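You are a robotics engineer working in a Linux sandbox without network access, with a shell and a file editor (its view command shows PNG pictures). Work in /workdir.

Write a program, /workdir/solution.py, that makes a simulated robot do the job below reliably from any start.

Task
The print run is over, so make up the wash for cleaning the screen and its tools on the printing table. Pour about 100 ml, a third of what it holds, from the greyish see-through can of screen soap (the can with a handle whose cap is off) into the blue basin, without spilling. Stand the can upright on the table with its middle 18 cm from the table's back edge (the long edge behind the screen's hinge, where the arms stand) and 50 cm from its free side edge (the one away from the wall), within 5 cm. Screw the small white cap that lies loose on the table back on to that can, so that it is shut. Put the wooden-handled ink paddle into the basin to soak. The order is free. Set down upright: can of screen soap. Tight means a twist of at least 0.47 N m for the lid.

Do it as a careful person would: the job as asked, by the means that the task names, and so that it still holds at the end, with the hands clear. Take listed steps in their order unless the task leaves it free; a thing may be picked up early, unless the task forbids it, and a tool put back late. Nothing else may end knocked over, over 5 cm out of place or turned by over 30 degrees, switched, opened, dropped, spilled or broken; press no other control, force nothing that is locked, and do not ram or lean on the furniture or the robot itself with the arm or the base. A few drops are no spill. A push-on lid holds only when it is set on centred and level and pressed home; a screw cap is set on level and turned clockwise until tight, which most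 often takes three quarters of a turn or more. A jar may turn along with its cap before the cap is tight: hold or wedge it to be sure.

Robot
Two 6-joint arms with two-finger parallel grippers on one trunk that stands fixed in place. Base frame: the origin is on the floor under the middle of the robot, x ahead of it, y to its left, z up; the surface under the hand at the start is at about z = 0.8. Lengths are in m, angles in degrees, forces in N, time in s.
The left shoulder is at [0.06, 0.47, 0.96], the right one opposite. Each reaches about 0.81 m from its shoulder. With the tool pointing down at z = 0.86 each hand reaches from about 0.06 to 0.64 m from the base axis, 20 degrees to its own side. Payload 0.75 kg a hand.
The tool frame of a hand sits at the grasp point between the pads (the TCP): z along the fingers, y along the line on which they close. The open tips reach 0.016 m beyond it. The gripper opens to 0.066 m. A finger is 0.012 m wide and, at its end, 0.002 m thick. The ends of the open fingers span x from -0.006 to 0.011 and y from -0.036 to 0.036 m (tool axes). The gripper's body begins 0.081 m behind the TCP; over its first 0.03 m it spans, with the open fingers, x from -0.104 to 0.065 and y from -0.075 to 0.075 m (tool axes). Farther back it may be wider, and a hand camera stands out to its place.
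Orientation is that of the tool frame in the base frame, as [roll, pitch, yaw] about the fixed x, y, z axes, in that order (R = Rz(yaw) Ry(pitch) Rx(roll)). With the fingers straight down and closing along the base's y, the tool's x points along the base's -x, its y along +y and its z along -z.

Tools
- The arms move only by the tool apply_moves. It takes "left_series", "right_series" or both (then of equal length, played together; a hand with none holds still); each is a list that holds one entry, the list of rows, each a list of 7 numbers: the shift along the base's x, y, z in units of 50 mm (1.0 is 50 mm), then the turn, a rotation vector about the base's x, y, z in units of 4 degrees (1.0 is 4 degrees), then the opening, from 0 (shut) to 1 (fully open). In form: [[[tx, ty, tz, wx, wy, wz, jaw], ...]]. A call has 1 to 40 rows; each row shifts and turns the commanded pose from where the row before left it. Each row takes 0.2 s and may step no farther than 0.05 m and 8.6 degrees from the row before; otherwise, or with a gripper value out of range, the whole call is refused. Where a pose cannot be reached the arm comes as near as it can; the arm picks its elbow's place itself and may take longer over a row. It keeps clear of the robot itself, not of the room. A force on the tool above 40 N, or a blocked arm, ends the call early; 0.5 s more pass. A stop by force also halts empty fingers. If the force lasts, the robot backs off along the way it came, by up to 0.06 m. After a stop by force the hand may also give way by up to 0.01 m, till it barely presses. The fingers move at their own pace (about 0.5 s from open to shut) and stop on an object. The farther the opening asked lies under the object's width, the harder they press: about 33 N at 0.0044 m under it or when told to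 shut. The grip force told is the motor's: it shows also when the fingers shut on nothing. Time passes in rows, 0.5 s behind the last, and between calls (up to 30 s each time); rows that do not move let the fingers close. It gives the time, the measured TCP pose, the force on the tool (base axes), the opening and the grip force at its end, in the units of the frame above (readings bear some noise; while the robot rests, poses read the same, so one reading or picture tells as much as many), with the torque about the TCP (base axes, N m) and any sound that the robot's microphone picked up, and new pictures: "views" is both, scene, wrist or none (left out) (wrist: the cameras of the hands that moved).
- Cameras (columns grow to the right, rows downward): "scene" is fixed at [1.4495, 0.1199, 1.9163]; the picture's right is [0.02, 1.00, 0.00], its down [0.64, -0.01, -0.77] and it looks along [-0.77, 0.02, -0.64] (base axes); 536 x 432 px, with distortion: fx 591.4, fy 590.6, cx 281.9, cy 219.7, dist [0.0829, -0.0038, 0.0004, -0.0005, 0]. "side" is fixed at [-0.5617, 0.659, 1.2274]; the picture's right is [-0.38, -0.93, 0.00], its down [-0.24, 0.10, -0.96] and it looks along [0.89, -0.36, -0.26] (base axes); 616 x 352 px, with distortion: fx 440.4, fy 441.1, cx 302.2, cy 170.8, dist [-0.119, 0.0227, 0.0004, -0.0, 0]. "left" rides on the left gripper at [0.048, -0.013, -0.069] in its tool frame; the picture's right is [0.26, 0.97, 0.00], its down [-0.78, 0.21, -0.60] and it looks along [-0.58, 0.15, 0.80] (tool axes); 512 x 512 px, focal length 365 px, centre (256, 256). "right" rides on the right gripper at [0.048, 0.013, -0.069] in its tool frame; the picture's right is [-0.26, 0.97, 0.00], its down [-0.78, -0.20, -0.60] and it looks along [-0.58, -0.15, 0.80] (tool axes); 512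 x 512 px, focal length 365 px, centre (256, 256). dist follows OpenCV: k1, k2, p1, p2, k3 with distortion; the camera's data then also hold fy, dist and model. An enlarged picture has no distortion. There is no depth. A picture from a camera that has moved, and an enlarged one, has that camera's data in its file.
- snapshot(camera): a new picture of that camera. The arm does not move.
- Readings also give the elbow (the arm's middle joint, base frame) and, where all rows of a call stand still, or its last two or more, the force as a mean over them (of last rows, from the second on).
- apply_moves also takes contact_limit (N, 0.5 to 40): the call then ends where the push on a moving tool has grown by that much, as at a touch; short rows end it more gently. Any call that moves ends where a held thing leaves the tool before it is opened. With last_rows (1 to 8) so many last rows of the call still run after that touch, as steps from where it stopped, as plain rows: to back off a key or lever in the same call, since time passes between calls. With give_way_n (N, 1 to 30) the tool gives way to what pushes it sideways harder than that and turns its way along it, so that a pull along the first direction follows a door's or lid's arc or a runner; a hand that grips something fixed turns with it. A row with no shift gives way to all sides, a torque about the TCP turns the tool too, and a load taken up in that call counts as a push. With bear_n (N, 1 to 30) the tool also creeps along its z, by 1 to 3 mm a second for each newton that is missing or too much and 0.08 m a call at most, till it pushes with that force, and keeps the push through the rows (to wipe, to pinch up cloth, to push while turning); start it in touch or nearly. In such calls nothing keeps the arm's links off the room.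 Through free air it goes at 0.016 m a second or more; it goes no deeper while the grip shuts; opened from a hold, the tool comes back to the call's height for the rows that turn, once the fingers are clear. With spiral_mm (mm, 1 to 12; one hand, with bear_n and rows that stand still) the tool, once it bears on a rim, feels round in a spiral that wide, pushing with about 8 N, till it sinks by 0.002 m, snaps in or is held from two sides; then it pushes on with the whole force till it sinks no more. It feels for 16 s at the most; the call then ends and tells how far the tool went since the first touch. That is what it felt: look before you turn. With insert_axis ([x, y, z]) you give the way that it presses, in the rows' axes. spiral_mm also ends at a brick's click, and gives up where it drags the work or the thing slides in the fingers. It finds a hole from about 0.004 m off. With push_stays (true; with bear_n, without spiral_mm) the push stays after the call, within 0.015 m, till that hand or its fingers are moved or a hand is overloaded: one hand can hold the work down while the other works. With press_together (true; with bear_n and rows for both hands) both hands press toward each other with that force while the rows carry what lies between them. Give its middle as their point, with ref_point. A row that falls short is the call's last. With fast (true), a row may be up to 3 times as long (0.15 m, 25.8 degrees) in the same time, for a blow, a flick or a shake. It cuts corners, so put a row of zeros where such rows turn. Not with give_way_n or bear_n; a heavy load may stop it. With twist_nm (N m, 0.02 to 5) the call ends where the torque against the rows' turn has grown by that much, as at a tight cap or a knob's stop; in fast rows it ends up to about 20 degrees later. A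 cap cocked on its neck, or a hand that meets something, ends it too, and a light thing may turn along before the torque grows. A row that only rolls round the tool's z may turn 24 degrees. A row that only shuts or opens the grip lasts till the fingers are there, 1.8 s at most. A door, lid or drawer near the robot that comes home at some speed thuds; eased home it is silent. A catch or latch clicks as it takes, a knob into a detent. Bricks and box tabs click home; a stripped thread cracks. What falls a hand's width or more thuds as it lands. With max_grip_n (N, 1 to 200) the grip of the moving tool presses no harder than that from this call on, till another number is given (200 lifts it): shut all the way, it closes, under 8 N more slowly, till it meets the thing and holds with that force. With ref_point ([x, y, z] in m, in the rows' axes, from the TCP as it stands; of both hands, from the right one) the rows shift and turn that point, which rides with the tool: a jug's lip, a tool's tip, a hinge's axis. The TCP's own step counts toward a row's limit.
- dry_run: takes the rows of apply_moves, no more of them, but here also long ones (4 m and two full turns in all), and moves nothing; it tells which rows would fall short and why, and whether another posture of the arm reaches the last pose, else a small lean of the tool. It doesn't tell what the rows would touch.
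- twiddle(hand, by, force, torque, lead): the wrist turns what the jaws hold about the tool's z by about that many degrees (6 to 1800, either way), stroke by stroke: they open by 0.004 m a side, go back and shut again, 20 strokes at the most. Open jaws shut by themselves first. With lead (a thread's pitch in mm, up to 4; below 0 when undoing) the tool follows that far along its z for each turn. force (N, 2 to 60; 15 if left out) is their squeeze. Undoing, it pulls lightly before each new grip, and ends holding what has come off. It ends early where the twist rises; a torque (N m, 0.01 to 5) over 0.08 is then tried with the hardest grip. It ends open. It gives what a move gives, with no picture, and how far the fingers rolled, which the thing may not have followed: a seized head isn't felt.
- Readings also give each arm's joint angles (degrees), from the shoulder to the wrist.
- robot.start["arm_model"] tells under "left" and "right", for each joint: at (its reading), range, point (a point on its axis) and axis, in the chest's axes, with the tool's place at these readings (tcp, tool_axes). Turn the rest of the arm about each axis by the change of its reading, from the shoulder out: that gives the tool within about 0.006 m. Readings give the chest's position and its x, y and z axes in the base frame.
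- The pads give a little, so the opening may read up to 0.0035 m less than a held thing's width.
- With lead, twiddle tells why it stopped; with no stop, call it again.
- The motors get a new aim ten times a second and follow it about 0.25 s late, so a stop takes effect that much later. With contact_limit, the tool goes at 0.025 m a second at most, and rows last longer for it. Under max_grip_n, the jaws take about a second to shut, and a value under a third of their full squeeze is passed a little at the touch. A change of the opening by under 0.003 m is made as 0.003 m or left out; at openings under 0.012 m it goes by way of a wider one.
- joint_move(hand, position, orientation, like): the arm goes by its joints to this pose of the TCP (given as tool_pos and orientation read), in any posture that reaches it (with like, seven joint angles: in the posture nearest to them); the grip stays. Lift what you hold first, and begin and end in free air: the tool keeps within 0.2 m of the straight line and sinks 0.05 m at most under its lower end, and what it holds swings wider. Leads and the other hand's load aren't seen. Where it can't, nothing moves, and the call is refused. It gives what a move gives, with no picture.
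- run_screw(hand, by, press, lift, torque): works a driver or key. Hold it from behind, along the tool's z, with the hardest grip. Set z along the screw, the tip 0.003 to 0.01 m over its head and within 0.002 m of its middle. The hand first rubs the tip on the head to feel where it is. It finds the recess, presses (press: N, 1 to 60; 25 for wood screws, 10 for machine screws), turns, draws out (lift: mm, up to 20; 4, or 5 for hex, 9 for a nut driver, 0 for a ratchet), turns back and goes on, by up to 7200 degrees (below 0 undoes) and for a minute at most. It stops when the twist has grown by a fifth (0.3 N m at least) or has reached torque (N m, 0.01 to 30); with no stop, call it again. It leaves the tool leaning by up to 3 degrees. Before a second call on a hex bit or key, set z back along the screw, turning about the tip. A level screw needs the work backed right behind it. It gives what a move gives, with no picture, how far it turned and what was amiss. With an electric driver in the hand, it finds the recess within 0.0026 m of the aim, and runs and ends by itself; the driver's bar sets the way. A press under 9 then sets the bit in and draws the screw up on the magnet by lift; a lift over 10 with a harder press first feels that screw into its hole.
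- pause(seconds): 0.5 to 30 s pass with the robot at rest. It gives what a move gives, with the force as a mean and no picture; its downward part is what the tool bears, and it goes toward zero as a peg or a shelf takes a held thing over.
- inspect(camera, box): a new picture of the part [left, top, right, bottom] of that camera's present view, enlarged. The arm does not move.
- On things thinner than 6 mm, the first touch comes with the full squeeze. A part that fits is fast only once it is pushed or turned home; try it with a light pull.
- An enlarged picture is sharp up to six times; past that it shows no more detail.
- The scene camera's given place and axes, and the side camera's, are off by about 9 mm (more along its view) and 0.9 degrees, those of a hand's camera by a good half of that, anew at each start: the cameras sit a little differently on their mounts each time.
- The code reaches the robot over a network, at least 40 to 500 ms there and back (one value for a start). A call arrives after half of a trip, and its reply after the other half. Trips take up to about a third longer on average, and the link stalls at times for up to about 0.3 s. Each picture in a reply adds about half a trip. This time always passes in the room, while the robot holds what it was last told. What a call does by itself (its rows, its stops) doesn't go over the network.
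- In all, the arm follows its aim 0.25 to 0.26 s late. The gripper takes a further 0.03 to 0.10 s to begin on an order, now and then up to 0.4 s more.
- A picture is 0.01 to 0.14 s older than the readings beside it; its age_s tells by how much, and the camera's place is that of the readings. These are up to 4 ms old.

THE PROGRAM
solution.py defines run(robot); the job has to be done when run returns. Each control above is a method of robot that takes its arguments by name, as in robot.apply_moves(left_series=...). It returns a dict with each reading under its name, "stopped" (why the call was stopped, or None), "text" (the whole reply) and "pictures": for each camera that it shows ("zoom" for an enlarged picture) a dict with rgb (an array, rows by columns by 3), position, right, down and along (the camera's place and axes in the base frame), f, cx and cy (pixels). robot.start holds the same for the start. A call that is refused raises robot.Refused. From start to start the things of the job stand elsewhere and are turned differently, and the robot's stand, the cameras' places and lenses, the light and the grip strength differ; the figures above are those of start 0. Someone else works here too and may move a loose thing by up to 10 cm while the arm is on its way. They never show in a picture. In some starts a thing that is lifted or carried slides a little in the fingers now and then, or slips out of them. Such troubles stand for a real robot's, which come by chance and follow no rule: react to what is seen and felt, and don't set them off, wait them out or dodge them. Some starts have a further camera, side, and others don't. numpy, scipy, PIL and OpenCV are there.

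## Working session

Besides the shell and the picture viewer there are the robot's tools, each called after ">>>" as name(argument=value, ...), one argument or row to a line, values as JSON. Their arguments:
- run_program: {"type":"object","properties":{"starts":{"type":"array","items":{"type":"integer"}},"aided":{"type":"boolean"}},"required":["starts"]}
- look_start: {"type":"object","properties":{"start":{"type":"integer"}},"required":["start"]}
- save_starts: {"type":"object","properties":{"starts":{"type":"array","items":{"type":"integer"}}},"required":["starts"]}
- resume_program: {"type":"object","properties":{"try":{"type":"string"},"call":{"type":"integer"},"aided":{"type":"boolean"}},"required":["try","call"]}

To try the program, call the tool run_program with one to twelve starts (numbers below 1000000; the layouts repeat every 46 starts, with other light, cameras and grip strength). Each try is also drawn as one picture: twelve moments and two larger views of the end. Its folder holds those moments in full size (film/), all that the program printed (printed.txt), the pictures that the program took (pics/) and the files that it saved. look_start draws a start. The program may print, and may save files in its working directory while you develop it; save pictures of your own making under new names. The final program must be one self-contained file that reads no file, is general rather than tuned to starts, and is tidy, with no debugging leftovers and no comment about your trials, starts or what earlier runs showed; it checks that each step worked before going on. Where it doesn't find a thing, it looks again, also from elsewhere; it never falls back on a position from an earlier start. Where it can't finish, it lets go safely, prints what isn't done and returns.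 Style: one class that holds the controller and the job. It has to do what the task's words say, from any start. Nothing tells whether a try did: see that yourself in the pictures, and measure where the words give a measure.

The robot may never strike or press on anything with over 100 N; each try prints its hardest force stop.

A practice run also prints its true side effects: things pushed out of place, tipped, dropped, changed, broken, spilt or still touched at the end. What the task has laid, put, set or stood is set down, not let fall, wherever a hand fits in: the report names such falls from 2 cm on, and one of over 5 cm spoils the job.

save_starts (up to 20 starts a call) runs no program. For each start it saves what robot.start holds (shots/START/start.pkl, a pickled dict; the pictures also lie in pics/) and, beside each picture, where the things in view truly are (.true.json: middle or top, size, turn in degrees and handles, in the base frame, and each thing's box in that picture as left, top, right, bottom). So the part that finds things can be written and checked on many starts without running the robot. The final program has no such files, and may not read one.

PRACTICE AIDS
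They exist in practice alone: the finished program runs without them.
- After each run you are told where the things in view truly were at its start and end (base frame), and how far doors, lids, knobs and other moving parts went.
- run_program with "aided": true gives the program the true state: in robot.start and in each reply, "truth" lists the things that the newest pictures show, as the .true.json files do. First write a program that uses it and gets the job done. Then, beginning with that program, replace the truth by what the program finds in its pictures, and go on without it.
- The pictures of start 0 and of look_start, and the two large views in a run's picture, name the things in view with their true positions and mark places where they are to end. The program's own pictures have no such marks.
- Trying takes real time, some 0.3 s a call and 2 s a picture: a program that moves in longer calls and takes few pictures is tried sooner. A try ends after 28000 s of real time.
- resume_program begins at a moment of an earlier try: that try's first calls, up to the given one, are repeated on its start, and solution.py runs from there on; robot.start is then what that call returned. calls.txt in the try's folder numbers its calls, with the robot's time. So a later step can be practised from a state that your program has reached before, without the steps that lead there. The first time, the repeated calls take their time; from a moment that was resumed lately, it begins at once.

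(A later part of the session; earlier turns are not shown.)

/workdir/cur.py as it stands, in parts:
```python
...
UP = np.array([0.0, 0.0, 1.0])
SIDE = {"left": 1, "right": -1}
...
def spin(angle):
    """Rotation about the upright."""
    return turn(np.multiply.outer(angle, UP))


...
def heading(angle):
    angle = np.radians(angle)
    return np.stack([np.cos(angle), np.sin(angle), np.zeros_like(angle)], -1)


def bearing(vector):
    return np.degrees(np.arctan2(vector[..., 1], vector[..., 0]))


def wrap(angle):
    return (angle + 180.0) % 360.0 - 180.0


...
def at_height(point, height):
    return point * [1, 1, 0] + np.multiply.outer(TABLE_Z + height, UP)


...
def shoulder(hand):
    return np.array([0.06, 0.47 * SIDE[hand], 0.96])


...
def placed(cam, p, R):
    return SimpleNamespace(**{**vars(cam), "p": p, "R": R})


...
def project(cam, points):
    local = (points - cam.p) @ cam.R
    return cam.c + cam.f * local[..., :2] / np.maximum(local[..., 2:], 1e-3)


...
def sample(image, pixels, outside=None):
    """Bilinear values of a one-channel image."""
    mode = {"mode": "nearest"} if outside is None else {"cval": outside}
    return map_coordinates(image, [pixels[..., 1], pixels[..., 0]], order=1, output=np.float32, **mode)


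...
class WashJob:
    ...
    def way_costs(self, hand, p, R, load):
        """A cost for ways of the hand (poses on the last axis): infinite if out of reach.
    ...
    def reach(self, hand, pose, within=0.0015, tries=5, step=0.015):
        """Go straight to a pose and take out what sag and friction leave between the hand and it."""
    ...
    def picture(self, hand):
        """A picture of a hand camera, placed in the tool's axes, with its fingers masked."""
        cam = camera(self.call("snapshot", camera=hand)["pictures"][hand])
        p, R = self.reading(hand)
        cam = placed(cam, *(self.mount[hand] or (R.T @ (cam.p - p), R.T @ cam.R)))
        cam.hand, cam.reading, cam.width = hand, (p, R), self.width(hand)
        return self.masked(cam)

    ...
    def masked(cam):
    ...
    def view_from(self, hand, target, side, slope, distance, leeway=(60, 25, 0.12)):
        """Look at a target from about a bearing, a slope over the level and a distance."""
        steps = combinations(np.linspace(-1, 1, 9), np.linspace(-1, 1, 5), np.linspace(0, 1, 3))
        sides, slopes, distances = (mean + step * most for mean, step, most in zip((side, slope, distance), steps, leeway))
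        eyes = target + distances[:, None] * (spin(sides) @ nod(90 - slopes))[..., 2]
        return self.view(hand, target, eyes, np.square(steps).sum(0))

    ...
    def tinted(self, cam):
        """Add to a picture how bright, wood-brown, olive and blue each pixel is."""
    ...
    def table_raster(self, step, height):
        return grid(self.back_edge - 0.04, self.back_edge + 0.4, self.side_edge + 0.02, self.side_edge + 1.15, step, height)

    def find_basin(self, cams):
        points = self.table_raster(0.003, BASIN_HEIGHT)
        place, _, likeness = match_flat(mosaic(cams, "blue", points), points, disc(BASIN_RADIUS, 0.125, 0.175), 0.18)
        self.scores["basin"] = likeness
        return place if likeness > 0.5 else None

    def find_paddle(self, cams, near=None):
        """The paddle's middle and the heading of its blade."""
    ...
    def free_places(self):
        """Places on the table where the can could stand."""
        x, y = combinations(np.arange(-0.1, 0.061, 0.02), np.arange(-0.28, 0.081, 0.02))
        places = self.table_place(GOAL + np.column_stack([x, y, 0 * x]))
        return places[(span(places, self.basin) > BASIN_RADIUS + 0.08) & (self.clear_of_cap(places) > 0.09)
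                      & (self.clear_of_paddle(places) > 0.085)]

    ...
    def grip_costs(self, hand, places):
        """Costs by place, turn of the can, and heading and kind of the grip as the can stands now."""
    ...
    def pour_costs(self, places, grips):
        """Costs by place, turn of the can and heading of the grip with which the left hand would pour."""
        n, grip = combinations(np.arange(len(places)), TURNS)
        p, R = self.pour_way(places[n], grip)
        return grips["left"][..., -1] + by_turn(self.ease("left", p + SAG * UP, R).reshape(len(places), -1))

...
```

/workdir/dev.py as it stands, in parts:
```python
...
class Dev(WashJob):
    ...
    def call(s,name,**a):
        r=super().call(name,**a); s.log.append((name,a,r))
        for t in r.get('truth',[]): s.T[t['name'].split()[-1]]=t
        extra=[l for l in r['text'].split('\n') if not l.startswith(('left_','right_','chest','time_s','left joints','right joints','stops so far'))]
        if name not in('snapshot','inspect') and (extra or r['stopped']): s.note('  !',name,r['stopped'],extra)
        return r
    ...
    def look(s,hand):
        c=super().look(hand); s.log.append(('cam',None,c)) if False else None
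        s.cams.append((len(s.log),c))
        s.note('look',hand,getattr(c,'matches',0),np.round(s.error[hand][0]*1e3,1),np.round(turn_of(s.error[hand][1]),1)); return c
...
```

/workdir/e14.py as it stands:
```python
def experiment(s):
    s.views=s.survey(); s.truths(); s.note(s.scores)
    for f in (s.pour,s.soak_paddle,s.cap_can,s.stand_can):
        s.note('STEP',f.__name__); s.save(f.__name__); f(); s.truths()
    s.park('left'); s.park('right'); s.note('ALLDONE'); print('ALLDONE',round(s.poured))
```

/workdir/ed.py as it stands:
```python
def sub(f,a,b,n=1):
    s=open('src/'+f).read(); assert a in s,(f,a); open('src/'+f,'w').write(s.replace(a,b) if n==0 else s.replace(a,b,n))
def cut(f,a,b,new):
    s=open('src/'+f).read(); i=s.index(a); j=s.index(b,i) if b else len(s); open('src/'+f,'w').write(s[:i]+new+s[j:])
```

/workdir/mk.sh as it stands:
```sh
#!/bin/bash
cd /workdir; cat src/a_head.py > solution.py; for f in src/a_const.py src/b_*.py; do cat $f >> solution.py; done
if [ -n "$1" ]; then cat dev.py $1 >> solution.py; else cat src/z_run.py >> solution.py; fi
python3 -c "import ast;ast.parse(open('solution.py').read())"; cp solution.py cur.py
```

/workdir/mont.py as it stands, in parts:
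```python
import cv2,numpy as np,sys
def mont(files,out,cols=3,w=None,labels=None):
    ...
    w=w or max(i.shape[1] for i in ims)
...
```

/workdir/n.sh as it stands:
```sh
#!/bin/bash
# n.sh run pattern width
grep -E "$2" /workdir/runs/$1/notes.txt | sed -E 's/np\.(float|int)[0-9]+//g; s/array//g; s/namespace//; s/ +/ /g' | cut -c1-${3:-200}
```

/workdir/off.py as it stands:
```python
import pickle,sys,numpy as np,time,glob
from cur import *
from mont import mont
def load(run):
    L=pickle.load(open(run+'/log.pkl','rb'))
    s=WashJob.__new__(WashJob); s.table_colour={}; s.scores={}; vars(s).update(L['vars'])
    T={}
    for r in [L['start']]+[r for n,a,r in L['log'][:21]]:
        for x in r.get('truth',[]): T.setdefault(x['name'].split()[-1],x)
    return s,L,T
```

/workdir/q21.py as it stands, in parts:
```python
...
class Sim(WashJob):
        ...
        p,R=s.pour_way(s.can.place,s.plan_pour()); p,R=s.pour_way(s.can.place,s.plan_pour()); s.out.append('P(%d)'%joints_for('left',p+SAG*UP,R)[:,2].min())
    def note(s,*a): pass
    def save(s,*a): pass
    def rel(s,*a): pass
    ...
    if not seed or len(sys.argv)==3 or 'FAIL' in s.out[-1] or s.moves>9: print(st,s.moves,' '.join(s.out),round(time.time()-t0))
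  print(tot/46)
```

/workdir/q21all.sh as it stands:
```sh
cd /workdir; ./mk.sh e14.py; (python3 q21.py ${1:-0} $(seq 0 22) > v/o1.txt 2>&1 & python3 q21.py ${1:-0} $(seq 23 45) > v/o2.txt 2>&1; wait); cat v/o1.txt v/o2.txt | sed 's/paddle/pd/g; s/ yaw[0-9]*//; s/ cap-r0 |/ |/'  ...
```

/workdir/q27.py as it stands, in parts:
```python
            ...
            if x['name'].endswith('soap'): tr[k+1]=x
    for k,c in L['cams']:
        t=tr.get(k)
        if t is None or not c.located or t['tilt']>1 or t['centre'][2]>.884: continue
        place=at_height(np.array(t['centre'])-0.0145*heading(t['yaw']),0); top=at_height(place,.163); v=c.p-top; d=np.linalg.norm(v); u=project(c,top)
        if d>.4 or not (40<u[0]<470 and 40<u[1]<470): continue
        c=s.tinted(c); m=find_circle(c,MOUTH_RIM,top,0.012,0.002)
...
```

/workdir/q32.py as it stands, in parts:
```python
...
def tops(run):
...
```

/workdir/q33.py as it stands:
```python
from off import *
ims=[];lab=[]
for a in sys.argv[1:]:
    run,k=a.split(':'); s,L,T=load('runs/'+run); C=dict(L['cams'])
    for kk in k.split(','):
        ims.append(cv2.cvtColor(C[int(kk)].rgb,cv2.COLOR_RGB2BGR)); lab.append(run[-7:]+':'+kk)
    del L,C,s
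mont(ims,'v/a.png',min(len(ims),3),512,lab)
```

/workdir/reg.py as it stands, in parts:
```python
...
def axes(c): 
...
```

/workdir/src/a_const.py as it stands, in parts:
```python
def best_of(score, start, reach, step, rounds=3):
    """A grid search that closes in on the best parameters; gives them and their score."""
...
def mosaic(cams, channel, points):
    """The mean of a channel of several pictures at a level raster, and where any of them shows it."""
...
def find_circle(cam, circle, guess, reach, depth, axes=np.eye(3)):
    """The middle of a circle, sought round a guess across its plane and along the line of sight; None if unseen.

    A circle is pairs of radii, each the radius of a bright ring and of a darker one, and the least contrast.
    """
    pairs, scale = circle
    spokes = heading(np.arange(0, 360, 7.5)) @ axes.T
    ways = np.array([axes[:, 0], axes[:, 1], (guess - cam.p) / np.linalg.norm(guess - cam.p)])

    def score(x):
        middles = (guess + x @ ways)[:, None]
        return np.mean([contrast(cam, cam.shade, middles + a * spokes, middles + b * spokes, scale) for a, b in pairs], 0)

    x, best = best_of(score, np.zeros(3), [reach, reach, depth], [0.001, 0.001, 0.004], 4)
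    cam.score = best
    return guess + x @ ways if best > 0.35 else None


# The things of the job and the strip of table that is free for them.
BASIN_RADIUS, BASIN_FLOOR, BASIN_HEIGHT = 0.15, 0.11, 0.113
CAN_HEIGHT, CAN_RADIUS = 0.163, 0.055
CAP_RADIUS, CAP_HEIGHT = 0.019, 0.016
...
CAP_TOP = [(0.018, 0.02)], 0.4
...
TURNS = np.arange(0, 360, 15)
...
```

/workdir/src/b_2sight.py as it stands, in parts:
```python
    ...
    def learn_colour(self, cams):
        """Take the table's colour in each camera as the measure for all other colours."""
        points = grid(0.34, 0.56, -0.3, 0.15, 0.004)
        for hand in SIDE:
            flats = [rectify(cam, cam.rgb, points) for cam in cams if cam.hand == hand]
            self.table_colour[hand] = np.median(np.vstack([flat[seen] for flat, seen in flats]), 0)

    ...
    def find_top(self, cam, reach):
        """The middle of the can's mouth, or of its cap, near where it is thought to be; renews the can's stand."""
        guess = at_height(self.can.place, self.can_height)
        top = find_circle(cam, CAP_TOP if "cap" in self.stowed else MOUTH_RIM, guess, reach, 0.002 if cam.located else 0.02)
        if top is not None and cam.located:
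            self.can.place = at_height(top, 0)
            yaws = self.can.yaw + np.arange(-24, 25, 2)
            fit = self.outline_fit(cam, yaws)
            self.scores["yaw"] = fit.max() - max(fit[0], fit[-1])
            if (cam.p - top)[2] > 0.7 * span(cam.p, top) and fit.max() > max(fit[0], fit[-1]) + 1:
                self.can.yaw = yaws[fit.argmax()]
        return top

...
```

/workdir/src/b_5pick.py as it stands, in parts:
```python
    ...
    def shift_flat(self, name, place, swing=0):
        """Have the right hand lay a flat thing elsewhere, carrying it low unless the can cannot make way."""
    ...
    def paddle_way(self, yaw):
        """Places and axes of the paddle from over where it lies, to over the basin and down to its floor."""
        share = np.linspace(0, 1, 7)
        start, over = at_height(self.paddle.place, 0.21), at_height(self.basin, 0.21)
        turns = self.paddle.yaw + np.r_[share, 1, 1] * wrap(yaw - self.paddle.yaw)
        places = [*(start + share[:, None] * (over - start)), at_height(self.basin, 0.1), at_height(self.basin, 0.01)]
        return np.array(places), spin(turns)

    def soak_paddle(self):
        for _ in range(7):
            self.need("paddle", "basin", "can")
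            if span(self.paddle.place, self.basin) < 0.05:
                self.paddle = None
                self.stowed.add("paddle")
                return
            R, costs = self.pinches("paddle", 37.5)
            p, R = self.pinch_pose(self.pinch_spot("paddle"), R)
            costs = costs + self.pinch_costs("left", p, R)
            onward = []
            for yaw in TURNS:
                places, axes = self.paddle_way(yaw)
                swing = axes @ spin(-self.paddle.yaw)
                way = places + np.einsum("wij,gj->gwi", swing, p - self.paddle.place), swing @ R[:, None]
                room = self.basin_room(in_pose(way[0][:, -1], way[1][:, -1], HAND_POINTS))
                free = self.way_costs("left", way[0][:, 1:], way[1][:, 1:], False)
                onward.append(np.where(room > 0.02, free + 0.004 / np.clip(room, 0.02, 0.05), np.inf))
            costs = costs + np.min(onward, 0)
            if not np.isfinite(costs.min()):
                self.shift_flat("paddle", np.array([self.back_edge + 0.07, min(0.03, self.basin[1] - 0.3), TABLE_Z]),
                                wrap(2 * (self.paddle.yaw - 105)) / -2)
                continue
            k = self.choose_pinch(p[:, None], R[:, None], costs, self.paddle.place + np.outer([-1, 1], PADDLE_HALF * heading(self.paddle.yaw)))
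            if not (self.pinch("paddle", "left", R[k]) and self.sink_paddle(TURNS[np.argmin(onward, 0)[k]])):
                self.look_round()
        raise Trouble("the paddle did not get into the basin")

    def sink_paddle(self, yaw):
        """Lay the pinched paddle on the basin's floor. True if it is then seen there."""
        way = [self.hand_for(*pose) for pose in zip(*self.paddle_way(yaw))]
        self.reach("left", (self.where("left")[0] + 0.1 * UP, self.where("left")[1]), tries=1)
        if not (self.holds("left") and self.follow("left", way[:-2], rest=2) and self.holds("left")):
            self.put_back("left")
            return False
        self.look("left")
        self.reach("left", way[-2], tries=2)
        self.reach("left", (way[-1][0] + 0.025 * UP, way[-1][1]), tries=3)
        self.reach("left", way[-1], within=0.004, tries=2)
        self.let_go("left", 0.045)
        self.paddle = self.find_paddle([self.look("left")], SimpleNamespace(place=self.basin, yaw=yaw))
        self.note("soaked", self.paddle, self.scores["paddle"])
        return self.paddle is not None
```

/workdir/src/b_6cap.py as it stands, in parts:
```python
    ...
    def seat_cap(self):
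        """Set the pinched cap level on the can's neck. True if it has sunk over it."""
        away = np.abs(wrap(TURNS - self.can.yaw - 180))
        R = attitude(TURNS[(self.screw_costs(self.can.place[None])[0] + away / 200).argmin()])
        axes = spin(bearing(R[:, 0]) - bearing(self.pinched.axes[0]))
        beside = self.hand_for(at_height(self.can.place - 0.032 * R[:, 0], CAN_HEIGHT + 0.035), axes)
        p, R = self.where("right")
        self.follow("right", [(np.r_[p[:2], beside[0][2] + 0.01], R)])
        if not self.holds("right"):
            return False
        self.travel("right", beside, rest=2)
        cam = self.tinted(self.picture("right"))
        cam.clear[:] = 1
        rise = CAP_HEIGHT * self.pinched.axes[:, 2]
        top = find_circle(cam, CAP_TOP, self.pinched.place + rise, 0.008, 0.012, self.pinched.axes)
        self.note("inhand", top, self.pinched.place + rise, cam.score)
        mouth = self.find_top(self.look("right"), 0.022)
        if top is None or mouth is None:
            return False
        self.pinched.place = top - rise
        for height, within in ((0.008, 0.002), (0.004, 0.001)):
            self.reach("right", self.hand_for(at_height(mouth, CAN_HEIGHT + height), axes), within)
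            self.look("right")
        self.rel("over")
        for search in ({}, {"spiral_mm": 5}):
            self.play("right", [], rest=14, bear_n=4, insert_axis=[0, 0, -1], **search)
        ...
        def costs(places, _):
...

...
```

View /workdir/v/a.png

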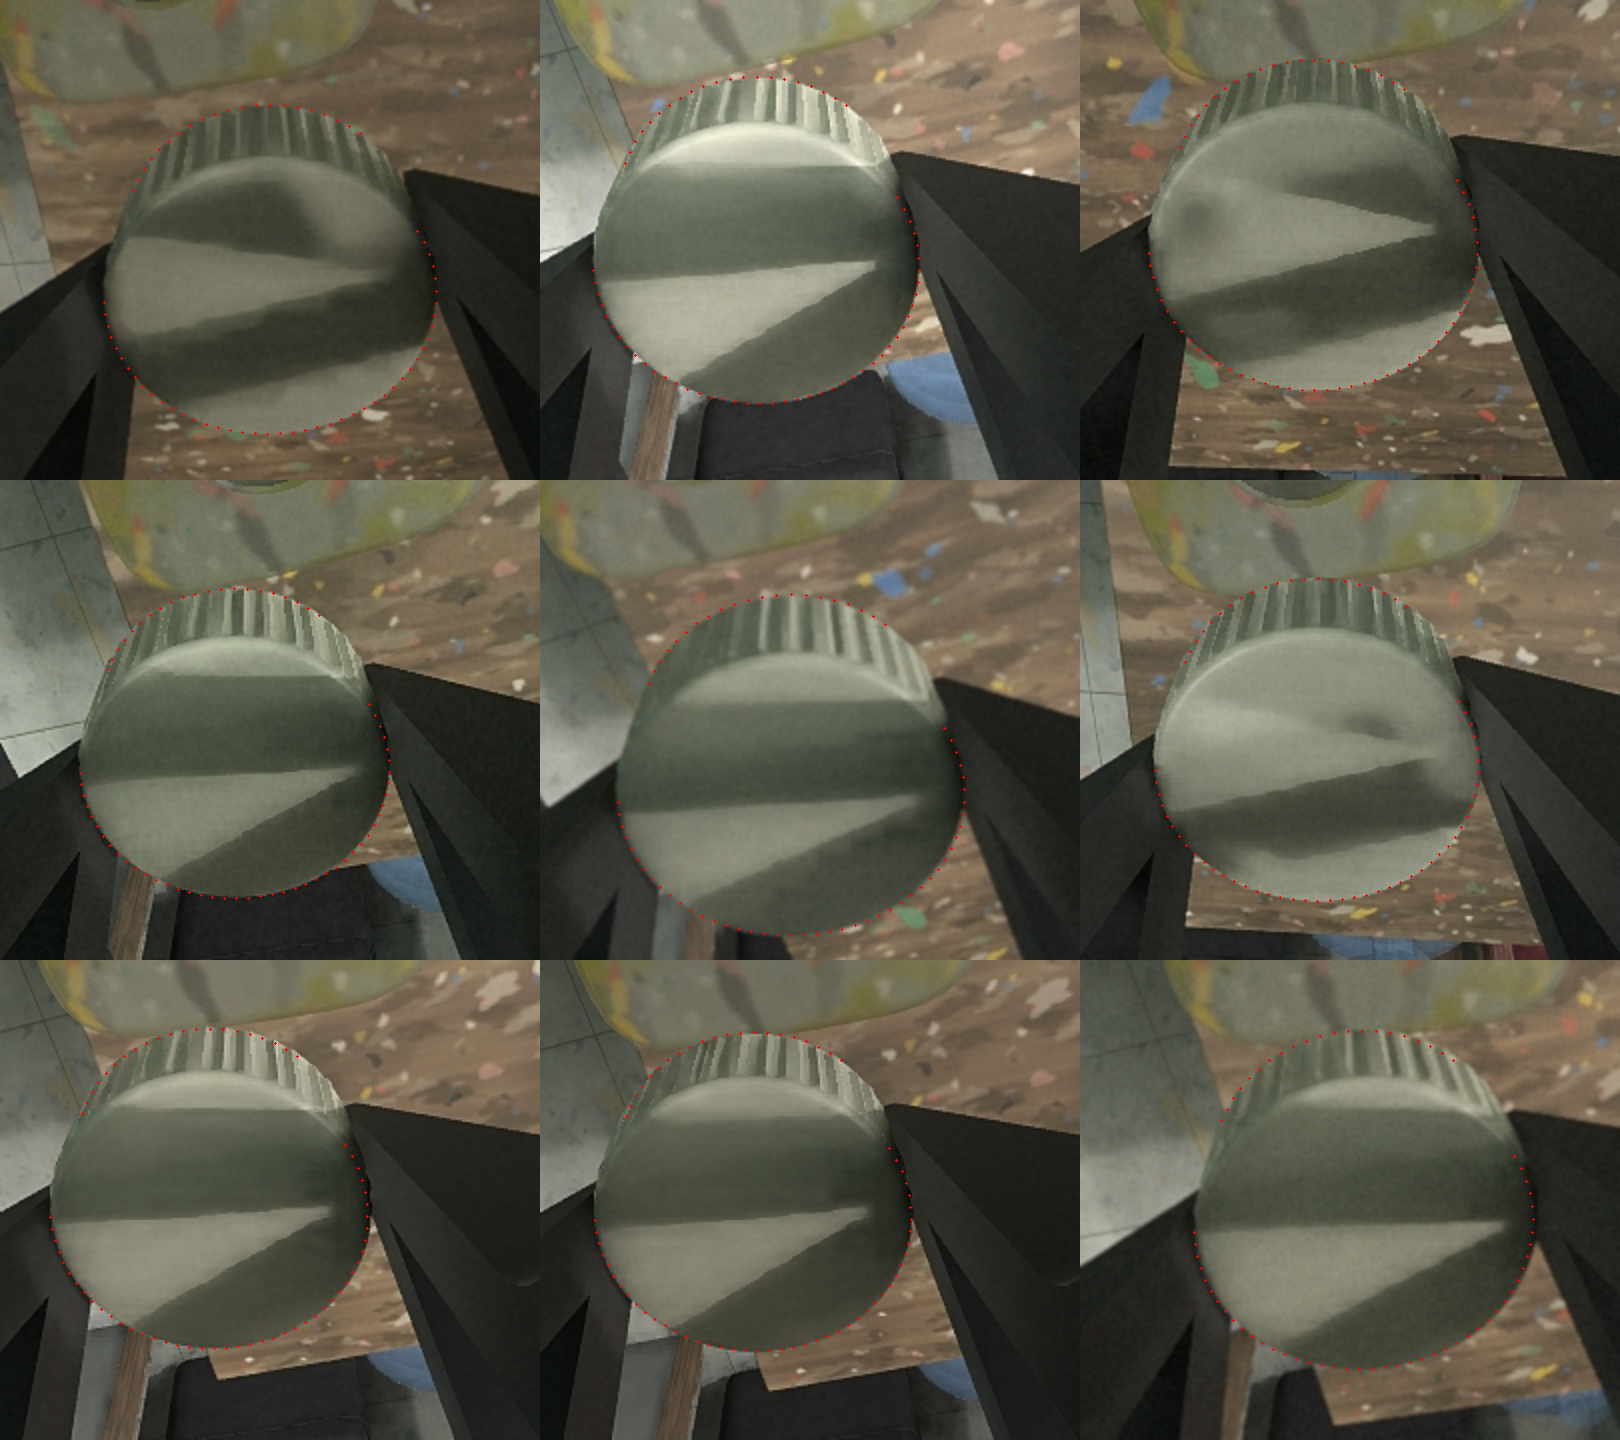

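```bash
cd /workdir && ./n.sh 023_start5 '' 210 | awk -F'[][ ]' '$2>=149 && $2<=171 || $2>=232 && $2<=239 || $2>=281 && $2<=299|| $2>=319 && $2<=342' | grep -v -E 'ERR|top|study'
```

```text
[149 257] look right 195 [-1.7 0.2 -2.4] [0.6 1.5 1.8]
[149 257] MOVE None
[152 269] look left 287 [ 2. -2.7 3.8] [-1.9 0.5 2.7]
[152 269] sight paddle (place=([ 0.3512, -0.0798, 0.8 ]), yaw=(261)) 0.8165
[154 272] look left 210 [ 2.1 -3.2 3.8] [-1.9 0.7 2.8]
[154 272] sight paddle (place=([ 0.3512, -0.0786, 0.8 ]), yaw=(261)) 0.8215
[158 277] look left 87 [ 2.4 -4.1 3.6] [-1.9 0.6 2.9]
[163 286] ! apply_moves None ['left hand out of reach, approached as far as the arm can: row 6 (row 6: the arm is stretched; short by 0.005 m and 0.0 degrees)']
[164 287] ! apply_moves None ['left hand out of reach, approached as far as the arm can: row 1 (row 1: the arm is stretched; short by 0.018 m and 0.0 degrees)']
[169 296] letgo left p [ 0.3525 -0.0586 0.8193] lag [-2.4 4.3 2.9] [-0.1 0.1 0.2] F [-16.5, 24.7, 0.8] T [-0.24, -0.29, 0.03] w 0.0189 30.0 q [-58 54 51 -10 66 47]
[171 301] ! apply_moves None ['left hand out of reach, approached as far as the arm can: row 12 (row 12: the arm is stretched; short by 0.014 m and 0.0 degrees)']
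[171 301] LOOKROUND
[232 440] look right 781 [0.5 3.2 2.7] [ 1.8 -0.2 1.4]
[232 440] MOVE None
[235 453] look left 285 [ 2.5 -2.7 3.7] [-1.8 0.6 2.7]
[235 453] sight paddle (place=([ 0.3482, -0.081 , 0.8 ]), yaw=(260)) 0.8037
[237 457] look left 116 [ 2.2 -3.3 4.1] [-1.8 0.7 2.8]
[237 457] sight paddle (place=([ 0.3686, -0.1686, 0.8 ]), yaw=(261)) 0.7963
[237 457] letgo left p [ 0.3549 -0.0504 0.8785] lag [2.8 0.6 6.1] [-0.5 -0.3 0.4] F [4.2, -7.0, 5.5] T [0.27, 0.21, -0.01] w 0.0657 0.1 q [-57 48 51 -10 71 48]
[239 463] ! apply_moves None ['left hand out of reach, approached as far as the arm can: row 14 (row 14: the arm is stretched; short by 0.007 m and 0.0 degrees)']
[239 463] LOOKROUND
[281 544] look right 133 [-2.8 -0.1 -2.9] [0.6 1.6 1.5]
[281 544] MOVE None
[283 551] look right 245 [3.8 0.6 3.1] [ 2.2 -1.8 -0.8]
[283 551] sight paddle (place=([ 0.368, -0.177, 0.8 ]), yaw=(261)) 0.688
[285 554] look right 100 [4.5 0.7 3. ] [ 1.9 -1.9 -1.1]
[285 554] sight paddle (place=([ 0.368, -0.177, 0.8 ]), yaw=(261)) 0.6536
[287 557] look right 35 [4.5 0.1 2.8] [ 1.7 -2.1 -1.1]
[293 570] look right 26 [2.7 3.4 2.9] [ 3. -0.8 -0.6]
[296 576] letgo right p [0.3891 0.0238 0.8212] lag [-1.7 -1.8 -1.3] [ 0. -0. -0.2] F [4.1, 3.0, 5.2] T [-0.37, 0.21, 0.12] w 0.0189 29.8 q [ 51 50 59 19 62 -62]
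[299 582] look right 234 [-0.4 3. 2.8] [ 2.8 -0.5 0.4]
[299 582] LOOKROUND
[319 671] look right 581 [1.8 2.3 0.4] [ 2.3 -0.2 1.8]
[319 671] MOVE None
[322 682] look left 404 [ 2.5 -2.6 2.1] [-1.9 0.1 2.7]
[322 682] sight paddle (place=([0.392 , 0.0114, 0.8 ]), yaw=(285)) 0.8588
[324 685] look left 249 [ 2.4 -2.9 1.9] [-1.8 0.1 2.8]
[324 685] sight paddle (place=([0.392 , 0.0126, 0.8 ]), yaw=(285)) 0.8495
[326 688] look left 83 [ 2.5 -3.2 1.7] [-1.8 0.1 2.8]
[334 707] look left 26 [3.6 0.1 1.1] [-1.5 -0.5 2.5]
[339 717] letgo left p [0.4399 0.3097 0.8271] lag [-1. -0.4 9.4] [ 1.1 -0.9 -0.2] F [4.4, -0.3, 6.8] T [0.08, 0.39, 0.07] w 0.0189 30.4 q [-25 20 110 6 43 -26]
[342 722] look left 0 [3.6 0.1 1.1] [-1.5 -0.5 2.5]
[342 722] soaked (place=([0.4604, 0.309 , 0.8 ]), yaw=(1)) 0.6926
[342 722] STEP cap_can
[342 722] CHECKPOINT cap_can 342
[342 722] MOVE ('right', (0), (5), ([0.444, 0.07 , 0.8 ]), (30))
```

```bash
cd /workdir && cat > q36.py <<'EOF'
from off import *
ims=[]
for run in ('023_start43','023_start5'):
    s,L,T=load('runs/'+run); cams=[s.tinted(c) for c in s.views]
    pts=s.table_raster(0.003,BASIN_HEIGHT); b,seen=mosaic(cams,'blue',pts)
    im=np.dstack([(b+1)*127*seen]*3).astype(np.uint8); im[~seen]=(0,0,90)
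    s.find_basin(cams); print(s.scores['basin'],s.table_colour)
    ims.append(cv2.resize(im,None,fx=2,fy=2))
    if run.endswith('43'): pics=[cv2.cvtColor(c.rgb,cv2.COLOR_RGB2BGR) for c in cams[:4]]
mont(ims,'v/b.png',2); mont(pics,'v/c.png',4,384)
a,b=cv2.imread('v/b.png'),cv2.imread('v/c.png'); w=min(a.shape[1],b.shape[1]); cv2.imwrite('v/a.png',np.vstack([a[:,:w],b[:,:w]]))
EOF
python3 q36.py
```

```text
0.49137141812472124 {'left': array([107., 112., 120.]), 'right': array([122., 110.,  94.])}
0.8779832633536729 {'left': array([121., 108.,  91.]), 'right': array([131., 113.,  92.])}
```

View /workdir/v/a.png

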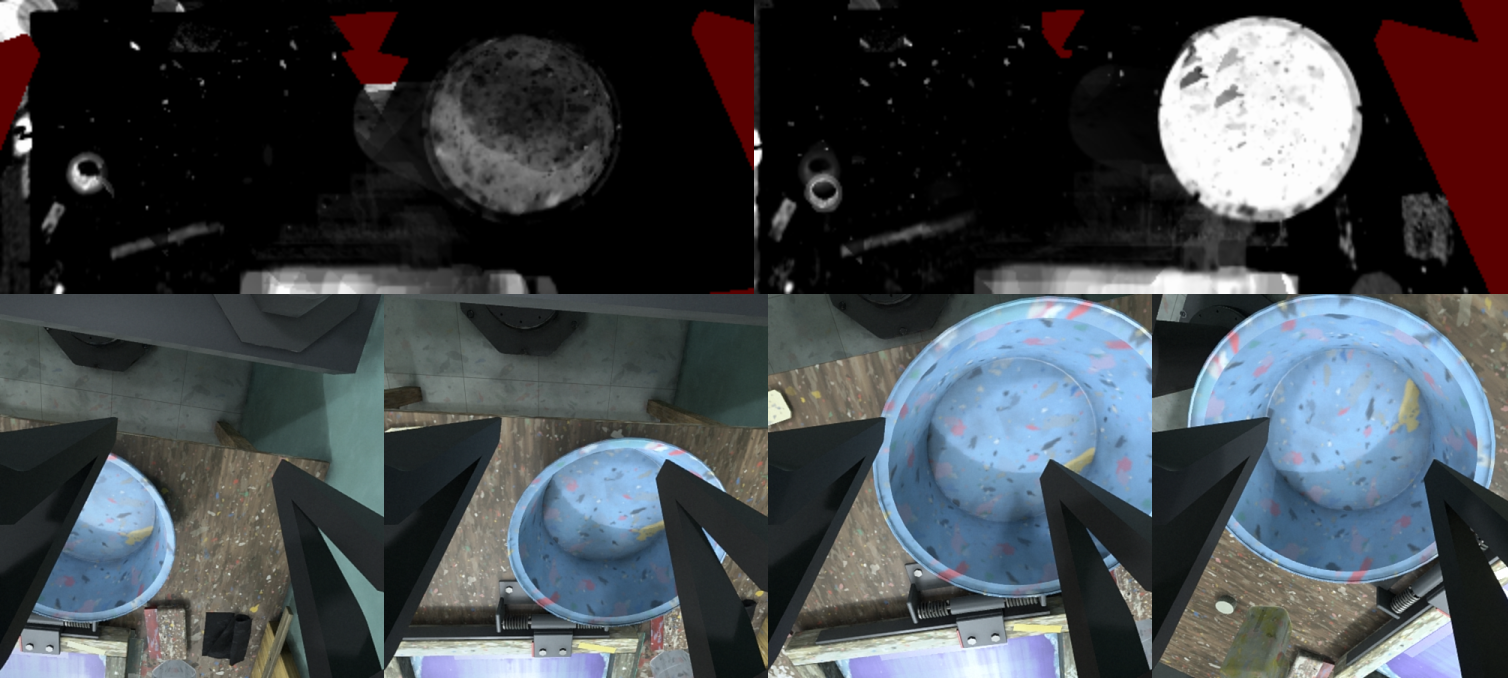

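```bash
cd /workdir && cat > /tmp/ed4.py <<'EOF'
from ed import *
sub('b_2sight.py','''            self.table_colour[hand] = np.median(np.vstack([flat[seen] for flat, seen in flats]), 0)''',
'''            colours = np.vstack([flat[seen] for flat, seen in flats])
            self.table_colour[hand] = np.median(colours[colours[:, 0] > colours[:, 2]], 0)''')
sub('b_2sight.py','0.002 if cam.located else 0.02','0.004 if cam.located else 0.02')
sub('a_const.py','''    x, best = best_of(score, np.zeros(3), [reach, reach, depth], [0.001, 0.001, 0.004], 4)''','''    x, best = best_of(score, np.zeros(3), [reach, reach, depth], [0.001, 0.001, 0.004], 4)''')
sub('a_const.py','''# The things of the job and''','''def find_held_cap(cam, guess):
    """The middle of the pinched cap's top in tool axes, from its outline against whatever lies behind; None if unseen."""
    angles = np.r_[-50:51:5, 70:291:5]
    spokes, drop = heading(angles), np.outer(angles < 60, CAP_HEIGHT * UP)

    def score(tops):
        inside, outside = (project(cam, tops[:, None] + drop + radius * spokes) for radius in (0.0182, 0.0192))
        steps = [(sample(image, inside) - sample(image, outside)) / scale for image, scale in ((cam.shade, 0.3), (cam.green, 0.1))]
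        return np.tanh(np.hypot(*steps)).mean(1)

    top, best = best_of(score, guess * [1, 0, 1], [0.007, 0.002, 0.008], [0.0007, 0.0007, 0.001])
    cam.score = best
    return top if best > 0.6 else None


# The things of the job and''')
sub('b_6cap.py','''        cam = self.tinted(self.picture("right"))
        cam.clear[:] = 1
        rise = CAP_HEIGHT * self.pinched.axes[:, 2]
        top = find_circle(cam, CAP_TOP, self.pinched.place + rise, 0.008, 0.012, self.pinched.axes)
        self.note("inhand", top, self.pinched.place + rise, cam.score)
        mouth = self.find_top(self.look("right"), 0.022)
''','''        self.reach("right", beside, within=0.003, tries=2)
        cam, rise = self.look("right"), CAP_HEIGHT * self.pinched.axes[:, 2]
        own = placed(cam, *self.mount["right"])
        top = find_held_cap(own, self.pinched.place + rise)
        self.note("inhand", top, self.pinched.place + rise, own.score)
        mouth = self.find_top(cam, 0.022)
''')
sub('b_6cap.py','self.can.place - 0.032 * R[:, 0], CAN_HEIGHT + 0.035','self.can.place - 0.021 * R[:, 0], CAN_HEIGHT + 0.045')
sub('b_5pick.py','''self.way_costs("left", way[0][:, 1:], way[1][:, 1:], False)''','''self.way_costs("left", way[0] + 0.015 * UP, way[1], False)''')
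sub('b_5pick.py','''            if not np.isfinite(costs.min()):
                self.shift_flat("paddle"''','''            self.note("paddle cost", costs.min())
            if costs.min() > (np.inf if shifted and np.isfinite(costs.min()) else 2.5):
                shifted = True
                self.shift_flat("paddle"''')
sub('b_5pick.py','''    def soak_paddle(self):
''','''    def soak_paddle(self):
        shifted = False
''')
EOF
PYTHONPATH=. python3 /tmp/ed4.py; python3 - <<'EOF'
s=open('/workdir/dev.py').read()
s=s.replace("r=super().call(name,**a); s.log.append((name,a,r))","r=super().call(name,**a); s.log.append((name,a,{k:v for k,v in r.items() if k!='pictures'}))")
s=s.replace("s.log.append(('cam',None,c)) if False else None","pass")
s=s.replace("s.cams.append((len(s.log),c))","s.cams.append((len(s.log),SimpleNamespace(**{k:v for k,v in vars(c).items() if k in('p','R','f','c','hand','reading','width','located','matches')},png=cv2.imencode('.jpg',c.rgb,[1,97])[1])))")
s=s.replace("s.log.append((name,a,{k:v for k,v in r.items() if k!='pictures'}))","s.log.append((name,a,{k:v for k,v in r.items() if k!='pictures'})); s.flush()")
s=s.replace("    cams=[]\n","""    cams=[]
    def flush(s):
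        if len(s.log)%20==0:
            import resource
            open('notes.txt','w').write('\\n'.join(s.notes)+'\\n'); open('mem.txt','w').write('%d MB %.0f cpu %d calls %.0f real\\n'%(resource.getrusage(0).ru_maxrss/1024,_time.process_time(),len(s.log),_time.time()-s.t0))
""")
open('/workdir/dev.py','w').write(s)
s=open('/workdir/off.py').read()
s=s.replace("    T={}\n","""    T={}
    for k,c in L['cams']:
        if hasattr(c,'png'):
            c.rgb=cv2.imdecode(c.png,1); own=WashJob.masked(placed(c,*s.mount[c.hand])); c.clear=own.clear
""")
open('/workdir/off.py','w').write(s)
s=open('/workdir/q21.py').read()
s=s.replace("    def note(s,*a): pass","    def note(s,*a):\n        if a[0]=='paddle cost': s.out.append('c%.1f'%a[1])")
s=s.replace("print(tot/46)","import resource; print(tot/46,resource.getrusage(0).ru_maxrss/1024)")
open('/workdir/q21.py','w').write(s)
EOF
./q21all.sh 0 | awk '{o=$1; for(i=2;i<=NF;i++) if($i~/^(c[0-9i]|pd-|FAIL)/) o=o" "$i; if(NF==2) o=$0; printf "%s; ",o}'
```

```text
0 c0.7 pd-l15; 1 c0.7 pd-l15; 2 c0.8 pd-l30; 3 c0.6 pd-l23; 4 c0.5 pd-l0; 5 cinf pd-r23 c0.7 pd-l15; 6 c0.9 pd-l30; 7 c1.2 pd-l15; 8 c0.7 pd-l8; 9 c2.1 pd-l30; 10 c0.6 pd-l15; 11 c0.6 pd-l8; 12 c0.9 pd-l30; 13 c0.6 pd-l8; 14 c2.5 pd-l15; 15 c0.7 pd-l8; 16 c0.5 pd-l0; 17 c0.7 pd-l23; 18 c0.5 pd-l0; 19 c0.6 pd-l8; 20 c0.6 pd-l8; 21 c0.8 pd-l30; 22 c0.6 pd-l8; 2.5217391304347827 271.7890625; 23 c0.5 pd-l0; 24 c1.0 pd-l30; 25 c0.6 pd-l15; 26 cinf pd-r15 c0.6 pd-l8; 27 cinf pd-r15 c0.6 pd-l8; 28 c0.7 pd-l15; 29 cinf pd-r8 c0.7 pd-l15; 30 c0.5 pd-l0; 31 c0.6 pd-l8; 32 c1.3 pd-l30; 33 c1.7 pd-l15; 34 c0.5 pd-l0; 35 c0.9 pd-l30; 36 c0.8 pd-l30; 37 c1.6 pd-l15; 38 c0.8 pd-l15; 39 c0.5 pd-l0; 40 c0.6 pd-l8; 41 c0.7 pd-l8; 42 c0.7 pd-l23; 43 cinf pd-r0 cinf pd-r0 cinf pd-r0 cinf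 pd-r0 cinf pd-r0 cinf pd-r0 cinf pd-r0 FAIL; 44 c0.5 pd-l0; 45 cinf pd-r0 c0.8 pd-l22; 2.8043478260869565 256.40234375; 
```

```bash
cd /workdir && python3 q33.py 023_start2:273 023_start3:254 023_start5:342
```

```text
(no output)
```

View /workdir/v/a.png

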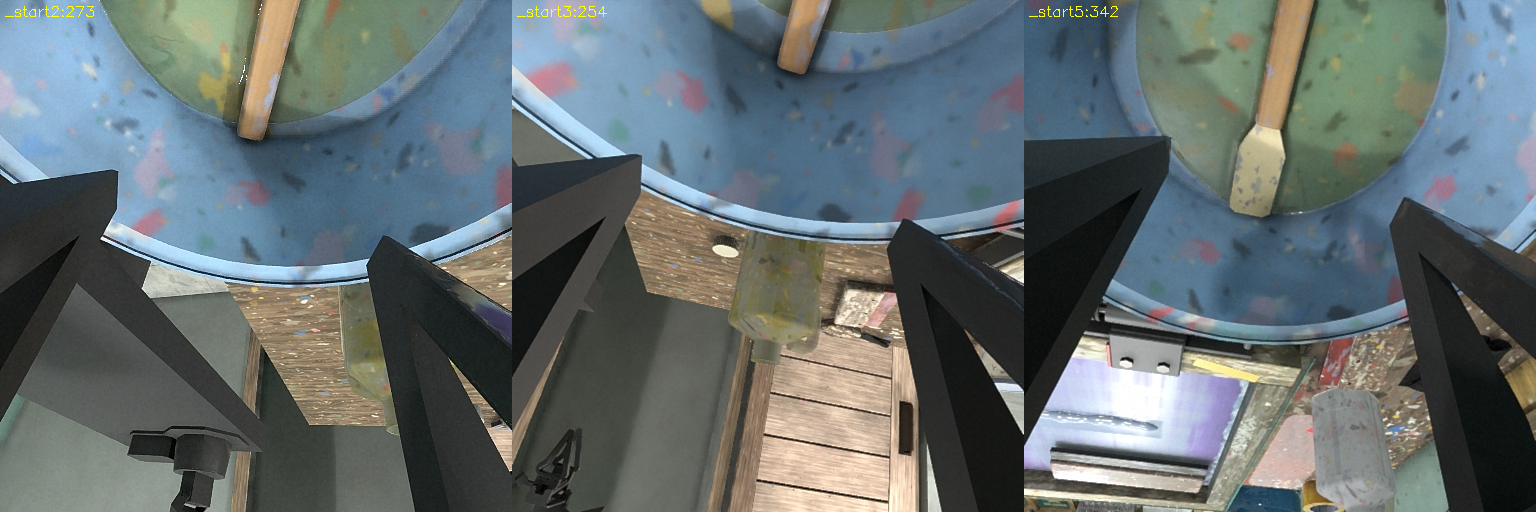

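```bash
cd /workdir && cat > /tmp/ed5.py <<'EOF'
from ed import *
sub('b_5pick.py','''        self.paddle = self.find_paddle([self.look("left")], SimpleNamespace(place=self.basin, yaw=yaw))
''','''        cam = self.view_from("left", self.basin, bearing(shoulder("left") - self.basin), 80, 0.33, (90, 10, 0.06))
        self.paddle = cam and self.find_paddle([cam], SimpleNamespace(place=self.basin, yaw=yaw))
''')
sub('b_5pick.py','''        start, over = at_height(self.paddle.place, 0.21), at_height(self.basin, 0.21)
        turns = self.paddle.yaw + np.r_[share, 1, 1] * wrap(yaw - self.paddle.yaw)
        places = [*(start + share[:, None] * (over - start)), at_height(self.basin, 0.1), at_height(self.basin, 0.01)]
        return np.array(places), spin(turns)
''','''        places = self.paddle.place + share[:, None] * (self.basin - self.paddle.place)
        heights = np.array([0.16, 0.2, 0.21, 0.21, 0.21, 0.21, 0.21, 0.1, 0.01])
        return at_height(places, heights), spin(self.paddle.yaw + share * wrap(yaw - self.paddle.yaw))
''')
sub('b_5pick.py','''        share = np.linspace(0, 1, 7)
        places = self.paddle''','''        share = np.minimum(np.arange(9) / 6, 1)
        places = self.paddle''')
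sub('b_5pick.py','self.basin[1] - 0.3)','self.basin[1] - 0.27)')
EOF
PYTHONPATH=. python3 /tmp/ed5.py; for s in 0; do ./q21all.sh $s | awk '{o=$1; for(i=2;i<=NF;i++) if($i~/^(c[0-9i]|pd-|FAIL)/) o=o" "$i; if(NF==2) o=$0; printf "%s; ",o}'; done; ./q21all.sh 4;  ./q21all.sh 5
```

```text
0 c0.6 pd-l0; 1 c0.6 pd-l8; 2 c0.7 pd-l23; 3 c0.6 pd-l8; 4 c0.5 pd-l0; 5 cinf pd-r30 c0.6 pd-l8; 6 c0.8 pd-l30; 7 c0.7 pd-l15; 8 c0.6 pd-l0; 9 c0.9 pd-l30; 10 c0.6 pd-l0; 11 c0.6 pd-l8; 12 c0.9 pd-l30; 13 c0.6 pd-l8; 14 c0.9 pd-l15; 15 c0.6 pd-l0; 16 c0.5 pd-l0; 17 c0.7 pd-l23; 18 c0.5 pd-l0; 19 c0.6 pd-l8; 20 c0.5 pd-l8; 21 c0.7 pd-l23; 22 c0.5 pd-l0; 2.5217391304347827 270.55078125; 23 c0.5 pd-l0; 24 c0.8 pd-l23; 25 c0.5 pd-l0; 26 c1.2 pd-l15; 27 cinf pd-r15 c0.5 pd-l0; 28 c0.6 pd-l8; 29 c2.6 pd-r8 c0.6 pd-l7; 30 c0.5 pd-l0; 31 c0.5 pd-l0; 32 c0.8 pd-l30; 33 c0.8 pd-l15; 34 c0.5 pd-l0; 35 c0.9 pd-l30; 36 c0.8 pd-l23; 37 c0.7 pd-l15; 38 c0.7 pd-l15; 39 c0.5 pd-l0; 40 c0.6 pd-l0; 41 c0.6 pd-l0; 42 c0.7 pd-l15; 43 cinf pd-r0 c1.0 pd-l30; 44 c0.5 pd-l0; 45 c1.6 pd-l30; 2.8043478260869565 263.3359375; 9 0 FAIL there is no way to move the can to where it is needed 0
2.4565217391304346 274.078125
2.8043478260869565 261.67578125
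2.5434782608695654 300.84765625
2.739130434782609 274.29296875
```

```bash
cd /workdir && cat > q31.py <<'EOF'
from q21 import *
s=Sim(9,np.random.default_rng(409)); s0=Sim(9)
print(s0.can,s.can,s.cap,s.paddle,s.basin,s.back_edge,s.side_edge)
for h in SIDE:
    g=s.grip_costs(h,s.can.place[None])[0,0]; print(h,[(int(TURNS[j]),int(k),round(g[j,k],1)) for j,k in zip(*np.nonzero(np.isfinite(g)))])
places=np.vstack([s.can.place,s.free_places()]); grips={h:s.grip_costs(h,places) for h in SIDE}
c=s.pour_costs(places,grips).min(2); print(np.isfinite(c).sum(),c.min())
EOF
python3 q31.py 2>&1 | tail -30 | sed 's/np.float64//g' | cut -c1-500
cat > q37.py <<'EOF'
from q21 import *
# where and how turned can the can be taken at all
s=Sim(9); s.basin=np.array([.46,.6,.8])
for x in np.arange(.34,.63,.04):
    row=''
    for y in np.arange(-.36,.25,.04):
        s.can.yaw=0; P=np.array([[x,y,.8]]); ok=0
        g=[s.grip_costs(h,P)[0] for h in SIDE]
        n=0
        for yaw in TURNS:
            s.can.yaw=yaw; n+=any(np.isfinite(s.grip_costs(h,P)[0,0]).any() for h in SIDE)
        row+='%3d'%n
    print('%.2f'%x,row)
EOF
python3 q37.py
```

```text
namespace(place=array([0.4997, 0.0244, 0.8   ]), yaw=-85.0) namespace(place=array([0.5673, 0.0289, 0.8   ]), yaw=-85.0) namespace(place=array([ 0.47, -0.11,  0.8 ]), yaw=0) namespace(place=array([ 0.4  , -0.034,  0.8  ]), yaw=98.0) [0.429 0.285 0.8  ] 0.32 -0.47
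left []
right []
25 1.7958773898195561
0.34  24 24 24 24 24 24 24 24 24 24 24 24 24 24 24 24
0.38  24 24 24 24 24 24 24 24 24 24 24 24 24 24 24 24
0.42  24 24 24 24 24 24 24 24 24 24 24 24 24 24 24 24
0.46  24 24 24 24 24 24 24 24 24 24 24 24 24 24 24 24
0.50  24 24 24 24 24 24 24 24 24 24 24 24 24 24 24 24
0.54  24 24 24 24 24 24 24 24 24 21 24 24 24 24 24 24
0.58  24 24 24 24 24 24 24 24 20 19 20 24 24 24 24 24
0.62  24 24 24 24 24 24 24 14 13 17 13 14 24 24 24 24
```

```bash
cd /workdir && ./mk.sh e14.py && rm -rf runs/00* runs/01[0-8]* && df -h . | tail -1
```

```text
/dev/vda        252G  4.8G   77G   6% /
```

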